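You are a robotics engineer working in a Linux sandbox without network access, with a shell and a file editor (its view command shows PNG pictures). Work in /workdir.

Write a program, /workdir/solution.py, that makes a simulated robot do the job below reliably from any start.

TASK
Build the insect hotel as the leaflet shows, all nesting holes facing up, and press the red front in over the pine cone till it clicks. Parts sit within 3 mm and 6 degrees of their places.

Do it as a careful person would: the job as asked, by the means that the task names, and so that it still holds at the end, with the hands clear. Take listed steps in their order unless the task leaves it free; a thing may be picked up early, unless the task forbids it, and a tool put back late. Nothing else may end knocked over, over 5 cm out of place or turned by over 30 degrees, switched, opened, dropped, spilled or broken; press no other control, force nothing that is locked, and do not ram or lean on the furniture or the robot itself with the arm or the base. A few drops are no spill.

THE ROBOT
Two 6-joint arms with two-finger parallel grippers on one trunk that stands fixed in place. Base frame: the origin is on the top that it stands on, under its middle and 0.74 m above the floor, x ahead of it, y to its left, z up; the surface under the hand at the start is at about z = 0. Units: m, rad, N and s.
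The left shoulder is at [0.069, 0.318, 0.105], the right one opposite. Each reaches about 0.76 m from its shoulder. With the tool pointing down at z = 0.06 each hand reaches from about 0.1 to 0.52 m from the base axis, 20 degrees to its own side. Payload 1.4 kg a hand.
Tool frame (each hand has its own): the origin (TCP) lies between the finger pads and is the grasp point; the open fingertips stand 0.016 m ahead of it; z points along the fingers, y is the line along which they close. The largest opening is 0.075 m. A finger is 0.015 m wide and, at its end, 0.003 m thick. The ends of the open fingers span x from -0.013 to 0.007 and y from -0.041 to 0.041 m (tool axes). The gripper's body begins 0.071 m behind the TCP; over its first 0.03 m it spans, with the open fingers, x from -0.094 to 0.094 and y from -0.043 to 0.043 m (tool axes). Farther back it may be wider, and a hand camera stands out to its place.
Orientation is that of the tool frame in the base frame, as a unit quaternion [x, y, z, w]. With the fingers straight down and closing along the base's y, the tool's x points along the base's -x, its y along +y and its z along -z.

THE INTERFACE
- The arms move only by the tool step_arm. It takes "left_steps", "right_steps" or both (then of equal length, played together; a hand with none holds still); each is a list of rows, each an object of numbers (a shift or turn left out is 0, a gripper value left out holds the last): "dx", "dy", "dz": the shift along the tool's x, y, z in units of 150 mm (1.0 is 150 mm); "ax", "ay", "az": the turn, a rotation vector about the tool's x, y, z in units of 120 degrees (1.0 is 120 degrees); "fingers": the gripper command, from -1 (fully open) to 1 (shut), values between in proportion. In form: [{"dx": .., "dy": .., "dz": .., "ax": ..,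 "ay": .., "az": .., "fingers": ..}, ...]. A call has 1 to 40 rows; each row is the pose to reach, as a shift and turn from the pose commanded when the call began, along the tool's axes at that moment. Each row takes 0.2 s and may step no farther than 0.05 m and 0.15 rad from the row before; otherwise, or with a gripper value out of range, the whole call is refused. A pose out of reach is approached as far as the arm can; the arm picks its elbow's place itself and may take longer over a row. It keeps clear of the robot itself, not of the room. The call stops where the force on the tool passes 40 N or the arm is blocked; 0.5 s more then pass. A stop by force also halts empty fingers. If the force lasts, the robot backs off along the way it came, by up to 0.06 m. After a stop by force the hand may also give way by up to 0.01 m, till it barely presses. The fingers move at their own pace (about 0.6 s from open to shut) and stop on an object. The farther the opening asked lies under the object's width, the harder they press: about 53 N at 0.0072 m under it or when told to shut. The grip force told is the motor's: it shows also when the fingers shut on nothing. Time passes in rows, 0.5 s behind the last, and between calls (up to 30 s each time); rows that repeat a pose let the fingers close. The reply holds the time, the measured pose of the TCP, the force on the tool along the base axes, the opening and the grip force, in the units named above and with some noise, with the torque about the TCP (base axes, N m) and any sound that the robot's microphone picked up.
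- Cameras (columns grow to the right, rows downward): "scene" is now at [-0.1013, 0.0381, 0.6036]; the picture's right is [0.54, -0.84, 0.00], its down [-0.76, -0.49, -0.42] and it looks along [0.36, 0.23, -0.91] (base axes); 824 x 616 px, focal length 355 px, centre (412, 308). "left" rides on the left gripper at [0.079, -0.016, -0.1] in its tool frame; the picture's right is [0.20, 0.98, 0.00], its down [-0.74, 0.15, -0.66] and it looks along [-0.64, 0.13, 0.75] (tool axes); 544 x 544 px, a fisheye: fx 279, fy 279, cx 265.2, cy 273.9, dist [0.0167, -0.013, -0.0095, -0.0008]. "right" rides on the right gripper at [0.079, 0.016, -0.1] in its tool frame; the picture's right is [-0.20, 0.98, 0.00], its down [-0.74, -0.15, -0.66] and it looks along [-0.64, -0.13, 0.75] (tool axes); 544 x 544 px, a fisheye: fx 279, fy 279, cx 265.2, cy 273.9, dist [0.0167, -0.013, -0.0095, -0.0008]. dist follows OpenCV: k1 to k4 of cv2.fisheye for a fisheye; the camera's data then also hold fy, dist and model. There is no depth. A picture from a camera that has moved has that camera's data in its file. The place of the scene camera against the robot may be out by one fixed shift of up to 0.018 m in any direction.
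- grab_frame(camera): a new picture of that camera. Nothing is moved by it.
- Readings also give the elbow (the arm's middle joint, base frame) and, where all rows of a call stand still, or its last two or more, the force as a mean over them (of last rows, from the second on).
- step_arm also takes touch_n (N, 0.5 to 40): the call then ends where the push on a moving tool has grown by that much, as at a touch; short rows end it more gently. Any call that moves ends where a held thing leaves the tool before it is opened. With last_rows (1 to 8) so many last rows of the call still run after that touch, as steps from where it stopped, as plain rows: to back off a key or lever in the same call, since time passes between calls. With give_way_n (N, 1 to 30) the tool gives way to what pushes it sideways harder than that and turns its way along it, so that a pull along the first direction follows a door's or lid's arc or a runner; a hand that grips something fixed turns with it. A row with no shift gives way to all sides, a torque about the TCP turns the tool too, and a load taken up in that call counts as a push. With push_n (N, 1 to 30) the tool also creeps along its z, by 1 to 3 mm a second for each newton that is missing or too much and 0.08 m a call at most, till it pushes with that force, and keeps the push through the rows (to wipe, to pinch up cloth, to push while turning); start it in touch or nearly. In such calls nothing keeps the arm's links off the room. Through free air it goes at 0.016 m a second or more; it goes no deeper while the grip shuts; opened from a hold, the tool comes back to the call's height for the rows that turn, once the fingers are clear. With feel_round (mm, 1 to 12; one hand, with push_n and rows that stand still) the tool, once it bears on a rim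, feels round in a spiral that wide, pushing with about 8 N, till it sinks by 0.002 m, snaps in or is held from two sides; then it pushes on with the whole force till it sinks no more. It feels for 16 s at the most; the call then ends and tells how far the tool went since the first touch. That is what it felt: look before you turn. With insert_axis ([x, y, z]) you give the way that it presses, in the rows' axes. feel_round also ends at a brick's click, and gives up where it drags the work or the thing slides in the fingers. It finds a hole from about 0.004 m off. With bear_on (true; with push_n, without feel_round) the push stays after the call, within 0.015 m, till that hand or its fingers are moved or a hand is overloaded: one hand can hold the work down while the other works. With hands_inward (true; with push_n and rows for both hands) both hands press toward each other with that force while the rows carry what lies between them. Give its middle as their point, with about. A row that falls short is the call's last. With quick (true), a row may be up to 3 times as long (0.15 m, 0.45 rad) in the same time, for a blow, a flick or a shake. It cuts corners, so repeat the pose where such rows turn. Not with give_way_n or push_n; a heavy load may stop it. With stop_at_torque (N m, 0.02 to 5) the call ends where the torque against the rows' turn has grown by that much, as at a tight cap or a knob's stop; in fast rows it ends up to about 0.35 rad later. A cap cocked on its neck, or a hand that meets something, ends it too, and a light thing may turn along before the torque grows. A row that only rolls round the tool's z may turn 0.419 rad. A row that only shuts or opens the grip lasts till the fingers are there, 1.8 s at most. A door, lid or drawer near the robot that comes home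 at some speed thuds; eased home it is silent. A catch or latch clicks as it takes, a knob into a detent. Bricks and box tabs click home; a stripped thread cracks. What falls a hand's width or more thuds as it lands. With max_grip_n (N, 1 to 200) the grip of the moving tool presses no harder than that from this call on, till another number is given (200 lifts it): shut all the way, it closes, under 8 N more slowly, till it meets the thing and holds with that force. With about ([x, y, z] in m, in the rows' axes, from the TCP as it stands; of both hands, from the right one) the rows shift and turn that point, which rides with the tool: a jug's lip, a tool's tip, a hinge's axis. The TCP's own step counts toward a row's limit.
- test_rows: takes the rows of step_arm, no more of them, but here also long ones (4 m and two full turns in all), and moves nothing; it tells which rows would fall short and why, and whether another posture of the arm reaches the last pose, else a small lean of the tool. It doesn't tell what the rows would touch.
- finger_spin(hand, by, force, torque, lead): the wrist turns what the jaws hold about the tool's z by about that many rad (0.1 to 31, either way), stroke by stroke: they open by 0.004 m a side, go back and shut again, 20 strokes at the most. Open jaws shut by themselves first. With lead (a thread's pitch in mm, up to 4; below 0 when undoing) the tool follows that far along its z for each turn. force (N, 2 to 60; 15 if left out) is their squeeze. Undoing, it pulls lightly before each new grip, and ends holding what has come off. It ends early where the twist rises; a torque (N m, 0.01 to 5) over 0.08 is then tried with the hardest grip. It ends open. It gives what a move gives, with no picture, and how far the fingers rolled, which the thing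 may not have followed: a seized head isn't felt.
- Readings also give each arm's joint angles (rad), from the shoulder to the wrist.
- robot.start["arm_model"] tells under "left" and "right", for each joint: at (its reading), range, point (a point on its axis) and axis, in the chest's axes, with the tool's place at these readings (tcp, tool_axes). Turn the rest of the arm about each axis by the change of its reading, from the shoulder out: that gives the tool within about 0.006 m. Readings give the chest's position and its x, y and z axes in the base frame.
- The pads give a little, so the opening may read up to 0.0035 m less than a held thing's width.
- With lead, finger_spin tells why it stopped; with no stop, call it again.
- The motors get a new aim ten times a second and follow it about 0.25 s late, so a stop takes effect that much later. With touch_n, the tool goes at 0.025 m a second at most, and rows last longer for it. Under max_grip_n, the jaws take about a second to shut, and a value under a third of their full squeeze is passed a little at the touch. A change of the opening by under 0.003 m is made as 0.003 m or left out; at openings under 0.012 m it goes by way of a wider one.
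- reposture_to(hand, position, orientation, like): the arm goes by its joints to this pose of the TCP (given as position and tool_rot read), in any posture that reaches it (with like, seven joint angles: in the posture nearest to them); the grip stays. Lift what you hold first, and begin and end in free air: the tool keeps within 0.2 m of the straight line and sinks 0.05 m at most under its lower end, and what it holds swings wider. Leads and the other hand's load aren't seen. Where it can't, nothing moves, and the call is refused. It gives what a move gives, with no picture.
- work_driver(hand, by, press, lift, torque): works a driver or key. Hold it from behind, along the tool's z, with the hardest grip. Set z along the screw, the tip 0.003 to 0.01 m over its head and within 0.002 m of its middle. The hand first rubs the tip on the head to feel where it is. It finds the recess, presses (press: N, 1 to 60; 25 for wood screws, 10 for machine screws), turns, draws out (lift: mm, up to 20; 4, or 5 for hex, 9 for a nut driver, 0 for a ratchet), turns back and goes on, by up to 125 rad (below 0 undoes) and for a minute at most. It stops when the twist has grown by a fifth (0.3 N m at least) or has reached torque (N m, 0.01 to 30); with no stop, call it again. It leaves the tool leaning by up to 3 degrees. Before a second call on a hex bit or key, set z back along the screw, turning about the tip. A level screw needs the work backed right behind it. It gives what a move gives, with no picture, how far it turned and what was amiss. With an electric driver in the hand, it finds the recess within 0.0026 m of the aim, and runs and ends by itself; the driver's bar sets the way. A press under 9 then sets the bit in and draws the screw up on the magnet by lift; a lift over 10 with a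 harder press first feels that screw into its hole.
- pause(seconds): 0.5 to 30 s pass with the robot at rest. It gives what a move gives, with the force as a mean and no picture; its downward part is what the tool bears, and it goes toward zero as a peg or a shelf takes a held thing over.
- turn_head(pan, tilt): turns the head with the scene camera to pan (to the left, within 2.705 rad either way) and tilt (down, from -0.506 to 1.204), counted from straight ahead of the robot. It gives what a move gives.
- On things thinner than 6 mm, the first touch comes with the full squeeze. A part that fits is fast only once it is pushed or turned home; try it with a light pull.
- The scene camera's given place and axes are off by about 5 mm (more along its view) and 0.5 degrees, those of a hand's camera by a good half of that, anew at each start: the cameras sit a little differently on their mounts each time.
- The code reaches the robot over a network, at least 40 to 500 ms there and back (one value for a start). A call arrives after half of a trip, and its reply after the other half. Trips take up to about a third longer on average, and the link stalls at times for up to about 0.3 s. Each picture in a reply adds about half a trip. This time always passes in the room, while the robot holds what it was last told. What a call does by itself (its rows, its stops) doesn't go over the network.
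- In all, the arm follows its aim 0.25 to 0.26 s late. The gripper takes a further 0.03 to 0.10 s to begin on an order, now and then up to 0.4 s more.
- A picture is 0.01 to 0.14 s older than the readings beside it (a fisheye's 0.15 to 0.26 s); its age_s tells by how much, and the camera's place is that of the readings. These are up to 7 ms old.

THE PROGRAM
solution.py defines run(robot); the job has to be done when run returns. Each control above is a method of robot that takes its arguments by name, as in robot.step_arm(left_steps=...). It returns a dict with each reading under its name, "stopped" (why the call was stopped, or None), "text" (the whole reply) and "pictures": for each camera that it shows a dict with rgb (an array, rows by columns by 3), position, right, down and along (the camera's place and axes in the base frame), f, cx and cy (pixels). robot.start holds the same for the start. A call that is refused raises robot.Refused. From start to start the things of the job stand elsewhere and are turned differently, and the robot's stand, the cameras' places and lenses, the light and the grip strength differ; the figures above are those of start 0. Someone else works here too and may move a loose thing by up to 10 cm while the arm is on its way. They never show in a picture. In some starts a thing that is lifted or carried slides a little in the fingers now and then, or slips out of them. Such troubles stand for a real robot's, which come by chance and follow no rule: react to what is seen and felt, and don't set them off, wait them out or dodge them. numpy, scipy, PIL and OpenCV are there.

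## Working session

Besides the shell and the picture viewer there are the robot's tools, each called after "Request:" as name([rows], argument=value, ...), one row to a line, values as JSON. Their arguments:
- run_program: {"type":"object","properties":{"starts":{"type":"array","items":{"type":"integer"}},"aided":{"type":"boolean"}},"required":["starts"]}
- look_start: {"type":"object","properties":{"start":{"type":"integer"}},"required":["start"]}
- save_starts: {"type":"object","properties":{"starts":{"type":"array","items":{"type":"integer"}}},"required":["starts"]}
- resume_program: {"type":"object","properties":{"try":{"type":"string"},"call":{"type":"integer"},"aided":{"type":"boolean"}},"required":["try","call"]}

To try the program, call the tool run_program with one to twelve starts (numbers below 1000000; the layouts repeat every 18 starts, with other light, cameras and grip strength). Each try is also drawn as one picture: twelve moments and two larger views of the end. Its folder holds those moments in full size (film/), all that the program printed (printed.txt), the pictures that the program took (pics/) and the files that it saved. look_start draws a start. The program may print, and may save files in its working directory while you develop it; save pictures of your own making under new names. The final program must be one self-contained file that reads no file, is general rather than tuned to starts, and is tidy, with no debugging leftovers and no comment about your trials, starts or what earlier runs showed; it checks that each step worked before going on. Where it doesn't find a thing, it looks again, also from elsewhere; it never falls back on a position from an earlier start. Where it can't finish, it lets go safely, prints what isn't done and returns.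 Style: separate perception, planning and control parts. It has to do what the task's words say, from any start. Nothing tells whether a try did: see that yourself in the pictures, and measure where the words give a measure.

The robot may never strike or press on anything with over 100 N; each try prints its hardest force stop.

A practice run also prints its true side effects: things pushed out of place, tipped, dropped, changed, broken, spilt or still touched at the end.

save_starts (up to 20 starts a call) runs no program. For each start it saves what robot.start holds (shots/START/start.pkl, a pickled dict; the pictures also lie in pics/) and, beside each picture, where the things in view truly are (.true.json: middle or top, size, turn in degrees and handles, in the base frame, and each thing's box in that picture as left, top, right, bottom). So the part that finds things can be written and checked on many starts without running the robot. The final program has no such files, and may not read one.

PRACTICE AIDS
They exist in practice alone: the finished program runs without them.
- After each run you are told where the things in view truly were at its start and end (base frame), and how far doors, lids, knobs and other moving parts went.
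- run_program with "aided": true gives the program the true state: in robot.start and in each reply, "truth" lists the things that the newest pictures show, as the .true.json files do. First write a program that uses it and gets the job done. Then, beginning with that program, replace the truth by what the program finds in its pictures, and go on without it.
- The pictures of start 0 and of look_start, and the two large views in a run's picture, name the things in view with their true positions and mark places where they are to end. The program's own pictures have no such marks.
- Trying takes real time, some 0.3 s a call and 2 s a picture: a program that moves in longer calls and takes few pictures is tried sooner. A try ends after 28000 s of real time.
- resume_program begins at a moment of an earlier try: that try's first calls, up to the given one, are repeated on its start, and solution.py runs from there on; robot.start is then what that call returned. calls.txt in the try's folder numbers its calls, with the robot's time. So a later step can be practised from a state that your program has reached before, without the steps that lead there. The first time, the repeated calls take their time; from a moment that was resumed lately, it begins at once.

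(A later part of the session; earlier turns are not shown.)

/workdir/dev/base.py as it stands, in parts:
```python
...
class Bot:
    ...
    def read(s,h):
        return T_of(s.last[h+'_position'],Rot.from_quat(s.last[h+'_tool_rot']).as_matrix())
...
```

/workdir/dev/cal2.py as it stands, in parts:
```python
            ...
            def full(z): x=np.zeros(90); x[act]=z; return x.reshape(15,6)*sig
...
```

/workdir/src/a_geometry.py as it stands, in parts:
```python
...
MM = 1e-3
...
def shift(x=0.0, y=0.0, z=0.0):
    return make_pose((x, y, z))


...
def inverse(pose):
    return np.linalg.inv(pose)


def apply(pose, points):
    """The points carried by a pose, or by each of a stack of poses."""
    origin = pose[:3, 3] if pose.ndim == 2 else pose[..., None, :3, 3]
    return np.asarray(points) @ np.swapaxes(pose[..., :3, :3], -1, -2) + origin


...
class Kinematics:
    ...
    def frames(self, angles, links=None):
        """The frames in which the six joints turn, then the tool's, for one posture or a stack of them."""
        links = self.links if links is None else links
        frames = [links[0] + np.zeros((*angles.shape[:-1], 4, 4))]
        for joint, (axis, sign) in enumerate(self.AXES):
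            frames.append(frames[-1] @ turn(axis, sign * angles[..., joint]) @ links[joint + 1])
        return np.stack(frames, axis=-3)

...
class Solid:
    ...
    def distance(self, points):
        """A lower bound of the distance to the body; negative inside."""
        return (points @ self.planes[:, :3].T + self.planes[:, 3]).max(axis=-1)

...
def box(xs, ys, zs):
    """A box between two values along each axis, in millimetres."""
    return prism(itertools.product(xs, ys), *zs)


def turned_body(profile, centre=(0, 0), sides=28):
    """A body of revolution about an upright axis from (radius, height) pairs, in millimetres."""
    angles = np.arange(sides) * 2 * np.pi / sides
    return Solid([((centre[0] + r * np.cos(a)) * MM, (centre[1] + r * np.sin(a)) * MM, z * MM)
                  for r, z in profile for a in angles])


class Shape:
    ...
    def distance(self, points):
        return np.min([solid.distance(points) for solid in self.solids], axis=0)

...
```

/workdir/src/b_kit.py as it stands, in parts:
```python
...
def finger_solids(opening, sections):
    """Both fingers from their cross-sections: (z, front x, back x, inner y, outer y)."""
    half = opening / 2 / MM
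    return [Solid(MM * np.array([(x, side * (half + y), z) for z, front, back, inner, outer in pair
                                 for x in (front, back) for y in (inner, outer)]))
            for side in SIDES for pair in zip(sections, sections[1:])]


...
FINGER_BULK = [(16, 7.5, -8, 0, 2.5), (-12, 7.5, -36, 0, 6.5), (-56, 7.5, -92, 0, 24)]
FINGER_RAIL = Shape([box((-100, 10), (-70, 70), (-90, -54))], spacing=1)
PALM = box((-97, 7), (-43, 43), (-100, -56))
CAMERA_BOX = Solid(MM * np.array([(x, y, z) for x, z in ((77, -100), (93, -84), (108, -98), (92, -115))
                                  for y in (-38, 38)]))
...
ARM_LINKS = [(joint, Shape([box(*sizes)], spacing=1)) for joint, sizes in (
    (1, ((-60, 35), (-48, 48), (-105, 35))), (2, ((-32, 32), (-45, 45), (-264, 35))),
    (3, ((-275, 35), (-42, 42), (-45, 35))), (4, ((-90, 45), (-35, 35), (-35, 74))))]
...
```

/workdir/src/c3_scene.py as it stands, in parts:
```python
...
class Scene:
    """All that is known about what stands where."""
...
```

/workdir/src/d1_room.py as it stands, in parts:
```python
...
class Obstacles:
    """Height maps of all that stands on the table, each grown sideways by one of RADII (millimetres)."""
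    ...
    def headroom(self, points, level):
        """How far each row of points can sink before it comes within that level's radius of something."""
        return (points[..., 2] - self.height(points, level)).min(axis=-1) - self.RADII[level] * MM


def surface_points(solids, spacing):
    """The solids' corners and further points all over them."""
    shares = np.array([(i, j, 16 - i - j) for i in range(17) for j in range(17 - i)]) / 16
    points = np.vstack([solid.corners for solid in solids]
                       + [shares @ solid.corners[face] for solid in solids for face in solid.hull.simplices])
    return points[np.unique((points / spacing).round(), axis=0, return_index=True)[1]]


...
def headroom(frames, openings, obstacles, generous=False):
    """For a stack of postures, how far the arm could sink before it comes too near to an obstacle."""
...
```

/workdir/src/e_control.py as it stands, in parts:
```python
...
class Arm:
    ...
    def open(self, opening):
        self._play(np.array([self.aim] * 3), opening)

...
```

View /tmp/k.png

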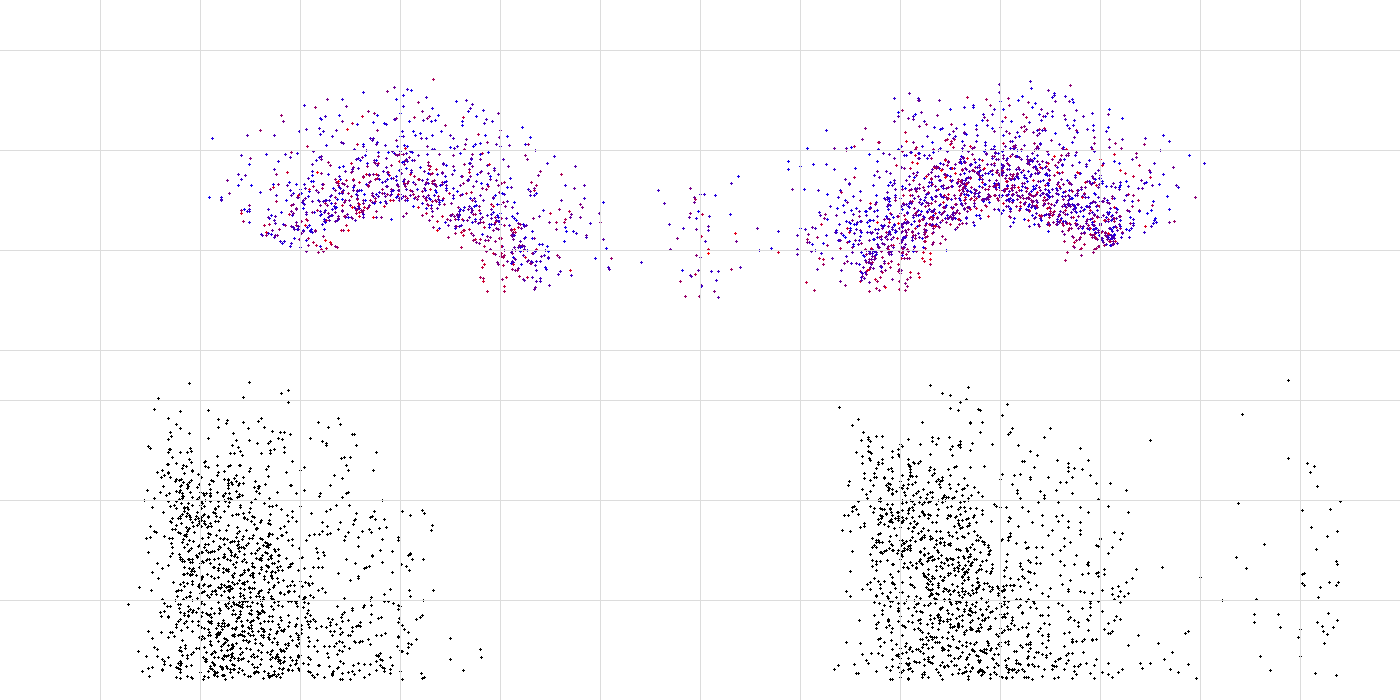

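```bash
cd /workdir && cat > dev/keep2.py <<'EOF'
exec(open('/workdir/dev/lib.py').read())
__name__='x'; exec(open('/workdir/dev/keep.py').read())
B=np.array([d['B'] for d in D if d['B'] is not None and abs(d['B'][-1,1,3])>120]); base=np.array([d['base'] for d in D if d['B'] is not None and abs(d['B'][-1,1,3])>120])
groups={'fing':(6,surface_points(finger_solids(35*MM,FINGER_BULK),8*MM)),'palm':(6,surface_points([PALM],10*MM)),'rail':(6,surface_points(FINGER_RAIL.solids,10*MM)),'cam':(6,surface_points([CAMERA_BOX],10*MM)),'wrist':(4,surface_points(ARM_LINKS[3][1].solids,12*MM))}
def dist(P,R,H):
    r=np.linalg.norm(P[...,:2]-base[:,None,:2],axis=-1)-R; z=P[...,2]-H
    return (np.hypot(np.maximum(r,0),np.maximum(z,0))+np.minimum(np.maximum(r,z),0)).min(1)*1e3
W={k:apply(B[:,j],p) for k,(j,p) in groups.items()}
for H in (.06,.09,.12,.14,.16):
    d={k:dist(P,.048,H) for k,P in W.items()}
    for ks in (['fing','palm','cam','wrist'],list(d)):
        m=np.array([d[k] for k in ks]); print(H,len(ks),np.percentile(m.min(0),[0,2,10,50,90,98,100]).round(0),np.bincount(m.argmin(0)))
# r-z picture of all hand points at the boundary
img=np.full((600,1500,3),255,np.uint8)
for i,(k,P) in enumerate(W.items()):
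    r=np.linalg.norm(P[...,:2]-base[:,None,:2],axis=-1).ravel()*2e3; z=P[...,2].ravel()*2e3; ok=(r<299)&(z>0)&(z<599)
    img[(599-z[ok]).astype(int),(r[ok]+300*i).astype(int)]=0
img[::100]=(255,150,150); img[:,::100]=(255,150,150)
cv2.imwrite('/tmp/k.png',img)
EOF
python dev/keep2.py
```

```text
Traceback (most recent call last):
  File "/workdir/dev/keep2.py", line 8, in <module>
    W={k:apply(B[:,j],p) for k,(j,p) in groups.items()}
               ~^^^^^
IndexError: too many indices for array: array is 1-dimensional, but 2 were indexed
```

View /tmp/k.png

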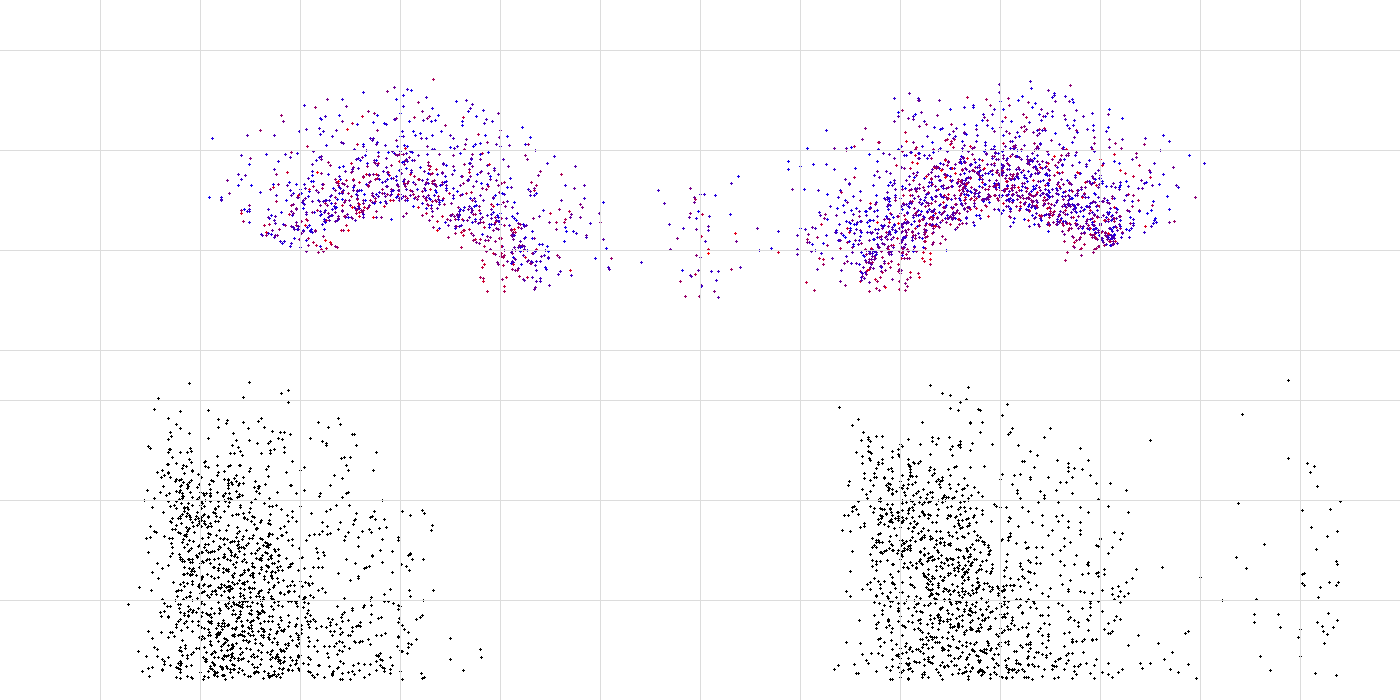

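```bash
cd /workdir && sed -i 's/>120\]/>.12]/g' dev/keep2.py && python dev/keep2.py
```

```text
0.06 4 [-23.   3.  17.  40.  67.  88. 121.] [1583  378  772   34]
0.06 5 [-23.  -5.   8.  34.  66.  86. 113.] [1112    0  958  690    7]
0.09 4 [-26. -11.   7.  26.  50.  66. 118.] [1083  626  969   89]
0.09 5 [-26. -14.  -4.  19.  47.  63.  96.] [ 658    0 1206  862   41]
0.12 4 [-34. -25.  -6.  16.  35.  50. 114.] [ 633  723 1174  237]
0.12 5 [-34. -25. -12.   6.  28.  46.  89.] [ 316    0 1281 1036  134]
0.14 4 [-40. -34. -17.   8.  24.  43. 109.] [ 375  677 1273  442]
0.14 5 [-40. -34. -19.  -2.  18.  35.  89.] [ 160    0 1220 1143  244]
0.16 4 [-44. -42. -26.   1.  19.  38. 109.] [ 204  546 1325  692]
0.16 5 [-44. -42. -27.  -7.  13.  27.  89.] [  55    0 1072 1211  429]
```

View /tmp/k.png

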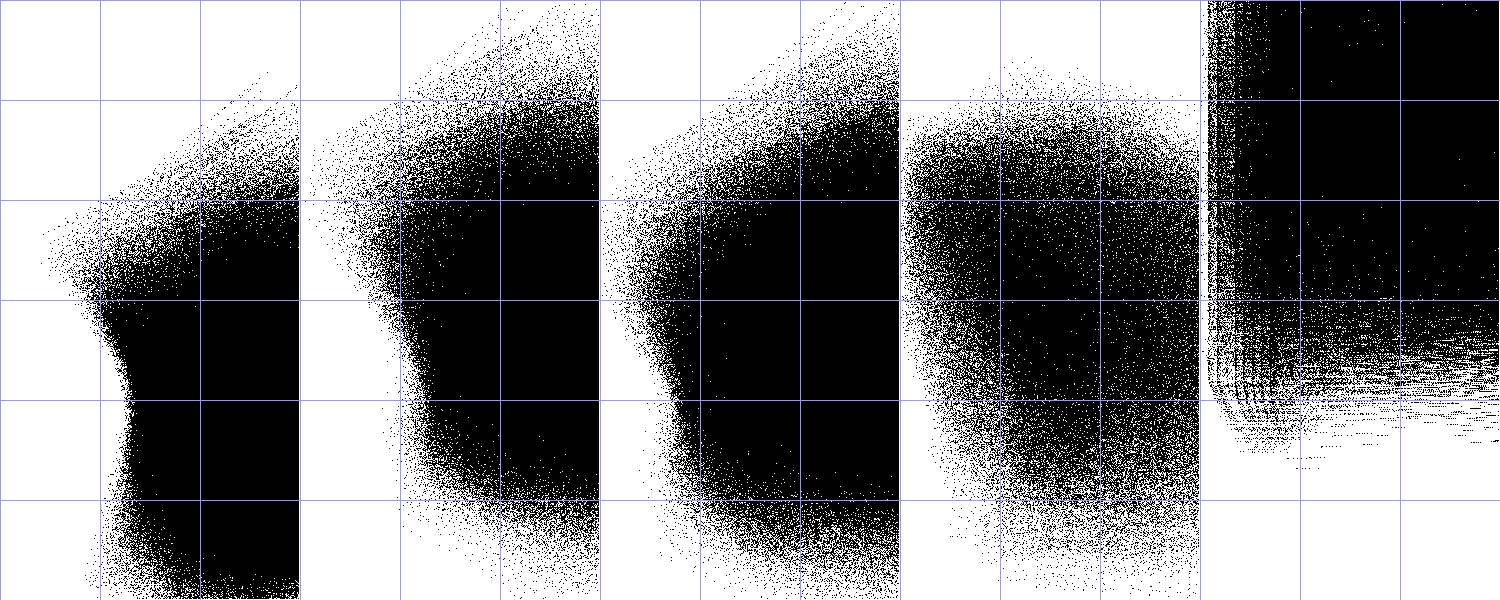

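```bash
cd /workdir && cat > dev/keep3.py <<'EOF'
__name__='x'; exec(open('/workdir/dev/keep.py').read())
from scipy.optimize import least_squares
S=[d for d in D if d['B'] is not None and abs(d['B'][-1,1,3])>.14 and np.isfinite(d['B']).all()]
B=np.array([d['B'] for d in S])
# frames[j] is the frame in which joint j turns (i.e. rigid with link j-1)
def f(p,F,nh,nb,fr):
    H=p[:4*nh].reshape(nh,4); C=p[4*nh:].reshape(nb,5)
    H=np.vstack([H,H*[1,-1,1,1]])
    P=apply(F[:,-1],H[:,:3]*MM); out=[]
    for c,j in zip(C,fr):
        L=apply(inverse(F[:,j]),P)/MM; a=np.array([c[0],0,c[1]]); b=np.array([c[2],0,c[3]])
        t=np.clip((L-a)@(b-a)/((b-a)@(b-a)+1e-6),0,1)
        out.append(np.linalg.norm(L-a-t[...,None]*(b-a),axis=-1)-H[:,3]-c[4])
    return np.concatenate(out,1)
rng=np.random.default_rng(int(sys.argv[1]))
best=None
for it in range(3):
    H0=np.array([[0,15,5,10],[-30,20,-20,15],[-75,25,-60,20],[-20,30,-80,20],[70,5,-95,20],[-44,5,-130,40]])+rng.normal(0,4,(6,4))
    C0=np.array([[0,-100,0,-20,45],[0,-264,0,-20,40]])
    p0=np.concatenate([H0.ravel(),C0.ravel()]); fr=(0,2)
    r=least_squares(lambda p:np.concatenate([f(p,B[::2],6,2,fr).min(1),(p-p0)*.03]),p0,loss='soft_l1',f_scale=3,max_nfev=60)
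    if best is None or r.cost<best.cost: best=r
e=f(best.x,B,6,2,fr); print(best.x[:24].reshape(6,4).round(0),best.x[24:].reshape(2,5).round(0),np.percentile(e.min(1),[0,1,5,25,50,75,95,99,100]).round(1)); print(np.bincount(e.argmin(1),minlength=24).reshape(2,2,6).sum(1))
EOF
python dev/keep3.py 0
```

```text
[[   0.   13.  -32.   10.]
 [ -28.    5.  -57.   20.]
 [ -57.   49. -101.   17.]
 [ -18.   19.  -99.   14.]
 [  53.   23. -143.   14.]
 [ -22.   -0. -133.   31.]] [[   5. -100.   -4.  -39.   63.]
 [  85. -253.   57.   -8.    5.]] [-23.3 -14.6  -9.8  -4.1  -0.4   3.5  14.5  23.4  49.3]
[[  2   0  89   1  90   0]
 [ 20 112 166 466 946 830]]
```

```bash
cd /workdir && cat > dev/keep4.py <<'EOF'
__name__='x'; exec(open('/workdir/dev/keep.py').read())
S=[d for d in D if d['B'] is not None and abs(d['B'][-1,1,3])>.14 and np.isfinite(d['B']).all()]
B=np.array([d['B'] for d in S]); FREE=np.vstack([d['F'][max(0,d['k']-3):d['k']] for d in D])
img=np.full((1000,1500,3),255,np.uint8)
def plot(P,i,j,ox,oy,col):
    for p in P: cv2.circle(img,(int(ox+1.3*p[i]),int(oy+1.3*p[j])),1,col,-1)
sh=lambda F:np.einsum('nij,nj->ni',inverse(F[:,-1]),F[:,1,:,3])[:,:3]*1e3
P=sh(B); Q=sh(FREE)
for n,(a,b) in enumerate(((0,25),(25,55),(55,90))):
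    plot(Q[(abs(Q[:,1])>a)&(abs(Q[:,1])<b)],0,2,250+500*n,300,(0,200,0)); plot(P[(abs(P[:,1])>a)&(abs(P[:,1])<b)],0,2,250+500*n,300,(0,0,255))
for n,(a,b) in enumerate(((-20,20),(-60,-20),(-140,-60))):
    plot(Q[(Q[:,2]>a)&(Q[:,2]<b)],0,1,250+500*n,750,(0,200,0)); plot(P[(P[:,2]>a)&(P[:,2]<b)],0,1,250+500*n,750,(0,0,255))
for n in range(3):
    for k in range(-3,4):
        cv2.line(img,(250+500*n+65*k,0),(250+500*n+65*k,1000),(200,200,200) if k else (0,0,0))
        for oy in (300,750): cv2.line(img,(0,oy+65*k),(1500,oy+65*k),(200,200,200) if k else (0,0,0))
cv2.imwrite('/tmp/k.png',img)
EOF
python dev/keep4.py
```

```text
(no output)
```

View /tmp/k.png

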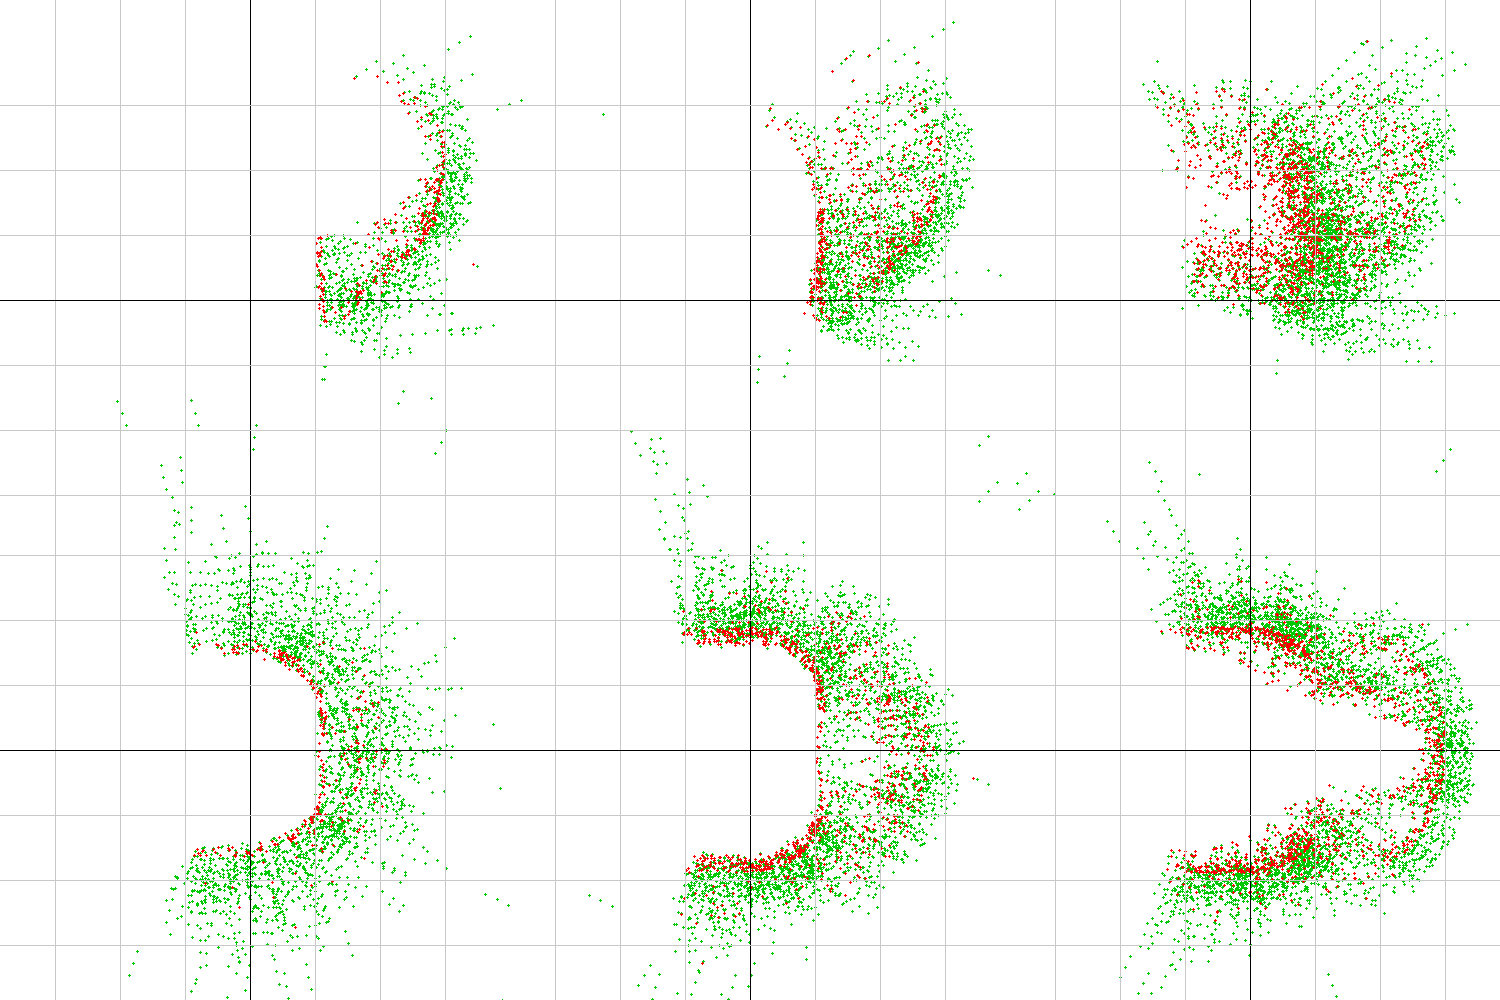

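```bash
cd /workdir && cat > dev/keep5.py <<'EOF'
exec(open('/workdir/dev/lib.py').read())
__name__='x'; exec(open('/workdir/dev/keep.py').read())
from scipy.optimize import least_squares
S=[d for d in D if d['B'] is not None and abs(d['B'][-1,1,3])>.14 and np.isfinite(d['B']).all()]
B=np.array([d['B'] for d in S]); sg=np.array([-1 if d['hand']=='left' else 1 for d in S])
HP=surface_points(finger_solids(75*MM,[(16,7.5,-8,0,2.5),(-12,7.5,-36,0,4),(-56,7.5,-92,0,5.5)])+[PALM],14*MM)
def f(p,F,sg):
    cam=np.stack([np.full(len(F),p[0]),sg*p[1],np.full(len(F),p[2])],1)[:,None]*MM
    P=np.concatenate([apply(F[:,-1],HP),apply(F[:,-1],cam)],1); R=np.append(np.zeros(len(HP)),p[3]); out=[]
    for c,j in zip(p[4:].reshape(-1,5),(1,2,2)):
        L=apply(inverse(F[:,j]),P)/MM; a=np.array([c[0],0,c[1]]); b=np.array([c[2],0,c[3]])
        t=np.clip((L-a)@(b-a)/((b-a)@(b-a)+1e-6),0,1)
        d=np.linalg.norm(L-a-t[...,None]*(b-a),axis=-1)-R-c[4]; out+= [d[:,:-1].min(1),d[:,-1]]
    return np.stack(out,1)
p0=np.array([85,16,-100,18, -20,-100,-20,-40,55, 0,-264,0,-260,45, 0,-264,0,-100,35.])
r=least_squares(lambda p:np.concatenate([f(p,B[::3],sg[::3]).min(1),(p-p0)*.03]),p0,loss='soft_l1',f_scale=3,max_nfev=40)
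e=f(r.x,B,sg); print(r.x.round(0),np.percentile(e.min(1),[0,1,5,25,50,75,95,99,100]).round(1),np.bincount(e.argmin(1)))
for k in range(6):
    m=e.argmin(1)==k
    if m.any(): print(k,np.percentile(e.min(1)[m],[0,5,50,95,100]).round(1))
# mast
S=[d for d in D if d['B'] is not None and abs(d['B'][-1,1,3])<.14 and np.isfinite(d['B']).all()]
B=np.array([d['B'] for d in S]); sg=np.array([-1 if d['hand']=='left' else 1 for d in S]); m=f(r.x,B,sg).min(1)>20; B=B[m]; sg=sg[m]
P=np.concatenate([apply(B[:,-1],HP),apply(B[:,-1],np.stack([np.full(len(B),95),sg*20,np.full(len(B),-100)],1)[:,None]*MM)],1)
print(len(B),np.percentile(Scene.ROBOT[0].distance(P).min(1)*1e3,[0,5,25,50,75,95,100]).round(),np.percentile(Scene.ROBOT[0].distance(B[:,3:5,:3,3]).min(1)*1e3,[0,5,25,50,75,95,100]).round())
ob=Obstacles([s.corners for s in Scene.ROBOT]); print((headroom(B,.035,ob)>0).mean(),(headroom(B,.035,ob,True)>0).mean())
EOF
python dev/keep5.py
```

```text
[  44.   13. -130.   27.  115. -112.   70.   34.    3.   24. -283.   68. -218.   11.   62. -305.   67. -101.    3.] [-21.8  -9.1  -4.3  -1.5  -0.1   1.5   5.6  11.8  23.6] [990 198 301 458 523 252]
0 [-3.1 -2.2  0.1  5.8 22.9]
1 [-21.8 -16.5  -0.5   9.9  20.4]
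2 [-10.2  -7.   -1.2   6.6  13.8]
3 [-7.9 -4.6  0.5  5.6 23.6]
4 [-2.9 -2.3 -0.   3.   6.8]
5 [-20.2  -3.2  -0.9   5.7  12.5]
61 [-32. -30. -16.  -8.   4.  11.  31.] [-26.  -6.  22.  42.  79. 115. 160.]
0.03278688524590164 0.0
```

```bash
cd /workdir && python - <<'EOF'
s=open('dev/keep5.py').read()
s=s.replace("loss='soft_l1',f_scale=3,max_nfev=40)","loss='soft_l1',f_scale=3,max_nfev=40,bounds=(np.where(np.isin(np.arange(19),(8,13,18)),30,-1e3),1e3))")
open('dev/keep5.py','w').write(s)
EOF
python dev/keep5.py
```

```text
[  69.   17. -116.   24.  -44.  -80.   21.  -25.   30.   24. -260.   25. -226.   31.   26. -260.    3. -100.   30.] [-20.7 -14.3  -8.7  -3.1  -0.2   2.6  20.5  34.8  64.9] [603  79 163 547 859 471]
0 [-18.4 -12.3  -1.3  25.   64.9]
1 [-20.7 -15.6   2.1  37.6  44.3]
2 [-13.9  -7.   -0.8   8.4  13.4]
3 [-7.7 -3.9  0.3 13.5 41.6]
4 [-15.5  -8.   -0.3  20.8  48.5]
5 [-9.2 -5.7 -0.5  5.  24.7]
71 [-32. -29. -13.  -2.   7.  77.  98.] [-26.  -5.  25.  51.  94. 154. 188.]
0.04225352112676056 0.0
```

```bash
cd /workdir && cat > dev/keep6.py <<'EOF'
exec(open('/workdir/dev/lib.py').read())
__name__='x'; exec(open('/workdir/dev/keep.py').read())
S=[d for d in D if d['B'] is not None and abs(d['B'][-1,1,3])>.14 and np.isfinite(d['B']).all()]
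B=np.array([d['B'] for d in S]); sg=np.array([-1 if d['hand']=='left' else 1 for d in S])
HP=surface_points(finger_solids(75*MM,[(16,7.5,-8,0,2.5),(-12,7.5,-36,0,4),(-56,7.5,-92,0,5.5)])+[PALM],9*MM)
cam=np.stack([np.full(len(B),90),sg*20,np.full(len(B),-102)],1)[:,None]*MM
img=np.full((800,1200,3),255,np.uint8)
def plot(P,i,j,ox,oy,rad):
    u=(ox+1.3*P[:,i]).astype(int); v=(oy-1.3*P[:,j]).astype(int); ok=(abs(u-ox-50)<145)&(abs(v-oy)<195)
    img[v[ok],u[ok]]=0
    if rad: img[v[ok]+1,u[ok]]=0; img[v[ok],u[ok]+1]=0
for n,(pts,j,dz) in enumerate(((cam,2,264),(cam,1,0),(HP,2,264),(HP,1,0))):
    L=apply(inverse(B[:,j]),apply(B[:,-1],pts)).reshape(-1,3)*1e3+[0,0,dz]
    plot(L[abs(L[:,1])<30],0,2,100+300*n,200,n<2); plot(L[abs(L[:,2]-10)<40],0,1,100+300*n,600,n<2)
for n in range(4):
    for k in range(-1,3): cv2.line(img,(100+300*n+65*k,0),(100+300*n+65*k,1000),(200,200,200) if k else (0,0,255))
for k in range(-2,3):
    for oy in (200,600): cv2.line(img,(0,oy+65*k),(1500,oy+65*k),(200,200,200) if k else (0,0,255))
cv2.imwrite('/tmp/k.png',img)
EOF
python dev/keep6.py
```

```text
(no output)
```

View /tmp/k.png

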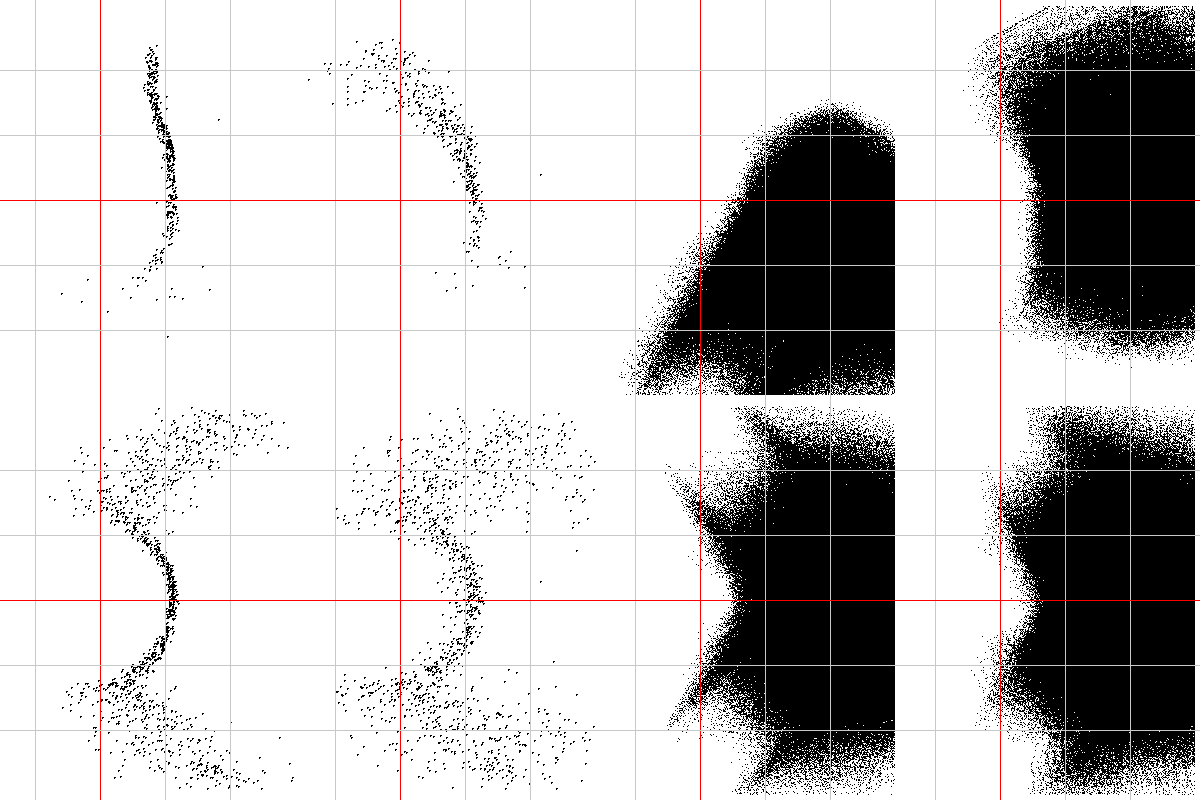

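```bash
cd /workdir && cat > dev/keep7.py <<'EOF'
exec(open('/workdir/dev/lib.py').read())
__name__='x'; exec(open('/workdir/dev/keep.py').read())
S=[d for d in D if d['B'] is not None and np.isfinite(d['B']).all()]
B=np.array([d['B'] for d in S]); sg=np.array([-1 if d['hand']=='left' else 1 for d in S])
def clear(F,s,R=42):
    balls=np.array([(90,20*s,-102,60),(50,10*s,-108,56)]+[(x,y,z,R) for x,z in ((0,10),(0,-25),(0,-60),(-10,-95),(-40,-25),(-45,-60),(-45,-95)) for y in (-35,35)]+[(0,0,-60,48)])*MM
    L=apply(shift(z=.264)@inverse(F[:,2])@F[:,-1],balls[:,:3])*[1,.8,1]; L[...,2]=np.minimum(L[...,2],0)
    return (np.linalg.norm(L,axis=-1)-balls[:,3])*1e3
for Rb in (48,56,62):
  ob=Obstacles([s.corners for s in Scene.ROBOT]+[turned_body([(Rb,0),(Rb,110)],(60,y)).corners for y in (-300,300)]); hr=headroom(B,.035,ob)
  for R in (42,48):
    c=np.where(sg[:,None]>0,clear(B,1,R),clear(B,-1,R)); m=hr>0
    print(Rb,R,m.mean(),np.percentile(c.min(1)[m],[0,1,5,25,50,75,95,99,100]).round(1),[(k,int(np.median(c.min(1)[m&(c.argmin(1)==k)])),(m&(c.argmin(1)==k)).sum()) for k in np.unique(c.argmin(1)[m])] if Rb==56 else '')
EOF
python dev/keep7.py | sed 's/np.int64//g'
```

```text
48 42 0.45188284518828453 [-22.  -20.7 -17.6  -8.7   5.7  15.7  33.8  50.8 160.5] 
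48 48 0.45188284518828453 [-22.  -20.7 -17.6  -9.    1.8  10.   28.4  45.8 160.5] 
56 42 0.4076011157601116 [-22.  -20.8 -17.8 -10.3   6.1  16.1  34.6  50.9 160.5] [((0), -11, (544)), ((2), 2, (34)), ((3), 2, (26)), ((4), 9, (116)), ((5), 8, (100)), ((6), 16, (99)), ((7), 16, (79)), ((8), 17, (19)), ((9), 17, (27)), ((10), 7, (26)), ((11), 7, (25)), ((12), 16, (27)), ((13), 17, (31)), ((14), 16, (8)), ((15), 15, (8))]
56 48 0.4076011157601116 [-22.  -20.8 -17.8 -10.4   1.9  10.3  30.1  46.  160.5] [((0), -12, (513)), ((2), -2, (37)), ((3), -2, (30)), ((4), 3, (120)), ((5), 3, (104)), ((6), 10, (104)), ((7), 11, (89)), ((8), 11, (20)), ((9), 11, (27)), ((10), 1, (26)), ((11), 1, (25)), ((12), 10, (27)), ((13), 11, (31)), ((14), 10, (8)), ((15), 9, (8))]
62 42 0.31624825662482564 [-22.  -21.  -18.1 -13.    2.7  15.   36.6  53.  160.5] 
62 48 0.31624825662482564 [-22.  -21.  -18.1 -13.   -2.1   9.5  31.4  47.1 160.5] 
```

```bash
cd /workdir && cat > dev/keep7.py <<'EOF'
exec(open('/workdir/dev/lib.py').read())
__name__='x'; exec(open('/workdir/dev/keep.py').read())
S=[d for d in D if d['B'] is not None and np.isfinite(d['B']).all()]
B=np.array([d['B'] for d in S]); sg=np.array([-1 if d['hand']=='left' else 1 for d in S])
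ob=Obstacles([s.corners for s in Scene.ROBOT]); m=headroom(B,.035,ob)>0; B=B[m]; sg=sg[m]
HP=np.array([(7,y,z) for z in (16,-20,-56,-80,-100) for y in (-43,0,43)]+[(x,y,z) for x,z in ((-40,-20),(-30,-56),(-30,-100),(-65,-56),(-65,-100)) for y in (-43,43)]+[(90,20,-102),(90,-20,-102)])*MM
L=[apply(inverse(B[:,j])@B[:,-1],HP) for j in (1,2)]
for a,b in ((32,45),(40,45),(40,50),(45,55)):
  for low in (-264,-300):
    d=box((-a,a),(-b,b),(low,0)).distance(L[1])*1e3; cam=np.where(sg>0,d[:,-2],d[:,-1])-(60-a); c=np.minimum(d[:,:-2].min(1),cam); h=cam>3
    print(a,b,low,np.percentile(c,[0,1,5,25,50,75,95,99,100]).round(0),h.mean().round(2),np.percentile(d[h,:-2].min(1),[0,1,5,25,50,75,95,99,100]).round(0))
for i in np.argsort(-c)[:16]: print(c[i].round(),sg[i],(B[i,-1,:3,3]*1e3).round(),(inverse(B[i,-1])@B[i,1,:,3]*1e3)[:3].round(),(apply(B[i,-1],HP[-2 if sg[i]>0 else -1])*1e3).round())
EOF
python dev/keep7.py | sed 's/np.int64//g'
```

```text
32 45 -264 [-32. -30. -26. -15.   6.  16.  28.  43. 156.] 0.57 [ -8.  -2.   3.  12.  17.  22.  67.  95. 198.]
32 45 -300 [-32. -30. -26. -15.  -4.   3.  17.  31. 156.] 0.54 [-13. -11.  -8.  -1.   3.   8.  25.  51. 198.]
40 45 -264 [-30. -27. -23. -12.   5.  13.  26.  40. 156.] 0.61 [ -8.  -6.  -0.   7.  12.  18.  68.  87. 190.]
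40 45 -300 [-30. -27. -23. -14.  -6.  -0.  14.  28. 156.] 0.58 [-17. -15. -11.  -6.  -1.   3.  21.  61. 190.]
40 50 -264 [-32. -29. -25. -14.   4.  12.  26.  40. 156.] 0.59 [-10.  -7.  -1.   7.  12.  18.  70.  88. 190.]
40 50 -300 [-32. -29. -25. -15.  -7.  -1.  13.  27. 156.] 0.56 [-18. -17. -13.  -7.  -2.   3.  21.  63. 190.]
45 55 -264 [-32. -29. -25. -14.   2.  10.  23.  39. 156.] 0.6 [-15. -10.  -4.   4.   9.  15.  70.  86. 185.]
45 55 -300 [-32. -29. -25. -17.  -9.  -3.   9.  26. 156.] 0.56 [-23. -21. -16. -10.  -5.  -0.  18.  63. 185.]
156.0 -1 [ 79. -12.  34.] [ 178. -235.  -57.] [171.  69.  97.]
132.0 -1 [ 78. -19.  40.] [ 233. -196.  -31.] [141.  58. 136.]
54.0 -1 [212. 487.  21.] [  91.  -90. -199.] [ 98. 412.  37.]
52.0 1 [ 220. -126.   24.] [ 117.  -69. -187.] [  93. -178.   37.]
36.0 1 [ 186. -504.   25.] [ 106.  101. -183.] [  80. -422.   54.]
35.0 1 [  97. -172.   29.] [  29. -132.  -24.] [  32. -108.  132.]
30.0 1 [  71. -165.   55.] [ 75. -99. -30.] [  -5. -179.  169.]
30.0 -1 [118. 167.  25.] [ -40. -130.  -61.] [210. 188. 124.]
29.0 1 [  77. -165.   25.] [  13. -137.  -38.] [  26. -105.  138.]
28.0 1 [  98. -170.   40.] [-24. 129. -23.] [ 220. -193.  100.]
26.0 -1 [103. 181.  48.] [ 73.  95. -21.] [ 48. 163. 173.]
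26.0 1 [  69. -161.   59.] [ -8. 126. -24.] [ 196. -181.  108.]
26.0 1 [ 208. -469.   31.] [ 109.   73. -174.] [  99. -392.   61.]
26.0 1 [  96. -169.   48.] [  17. -128.  -20.] [  46. -111.  162.]
25.0 1 [ 252. -194.   32.] [ 134.  -46. -160.] [ 117. -214.   53.]
24.0 1 [ 252. -352.   27.] [  88.   79. -157.] [ 118. -358.   54.]
```

```bash
cd /workdir && cat > dev/keep7.py <<'EOF'
exec(open('/workdir/dev/lib.py').read())
__name__='x'; exec(open('/workdir/dev/keep.py').read())
S=[d for d in D if d['B'] is not None and np.isfinite(d['B']).all()]
B=np.array([d['B'] for d in S]); sg=np.array([-1 if d['hand']=='left' else 1 for d in S])
ob=Obstacles([s.corners for s in Scene.ROBOT]+[turned_body([(62,0),(62,70)],(x,y)).corners for x,y in ((60,-300),(60,300),(0,0))]+[box((22, 98), (y - 105, y + 105), (0, 30)).corners for y in (-300,300)]); m=headroom(B,.035,ob)>0; B=B[m]; sg=sg[m]
HP=np.array([(7,y,z) for z in (16,-20,-56,-80,-100) for y in (-43,0,43)]+[(x,y,z) for x,z in ((-40,-20),(-30,-56),(-30,-100),(-65,-56),(-65,-100)) for y in (-43,43)]+[(90,20,-102),(90,-20,-102)])*MM
L=apply(shift(z=.264)@inverse(B[:,2])@B[:,-1],HP)*1e3
for a,b,lo in ((0,12,0),(12,24,10),(20,30,15),(12,30,15)):
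    d=np.linalg.norm(L-np.clip(L,[-a,-b,-lo],[a,b,264]),axis=-1); cam=np.where(sg>0,d[:,-2],d[:,-1])-(58-a); c=np.minimum(d[:,:-2].min(1)-(42-a),cam); h=cam>8
    print(a,b,lo,len(c),np.percentile(c,[0,1,5,25,50,75,95,99,100]).round(0),h.mean().round(2),np.percentile(c[h],[0,1,5,25,50,75,95,99,100]).round(0))
EOF
python dev/keep7.py | sed 's/np.int64//g'
```

```text
0 12 0 1199 [-23. -20. -18. -11.  -1.   5.  22.  40.  67.] 0.58 [-17. -13. -10.  -1.   4.   8.  27.  43.  67.]
12 24 10 1199 [-26. -23. -21. -14.  -5.   2.  17.  36.  64.] 0.56 [-19. -17. -13.  -6.  -0.   4.  23.  39.  64.]
20 30 15 1199 [-28. -25. -22. -14.  -6.   1.  16.  33.  63.] 0.56 [-20. -18. -13.  -7.  -1.   3.  22.  37.  63.]
12 30 15 1199 [-29. -27. -24. -15.  -8.  -1.  14.  32.  60.] 0.54 [-23. -20. -16.  -9.  -3.   2.  21.  36.  60.]
```

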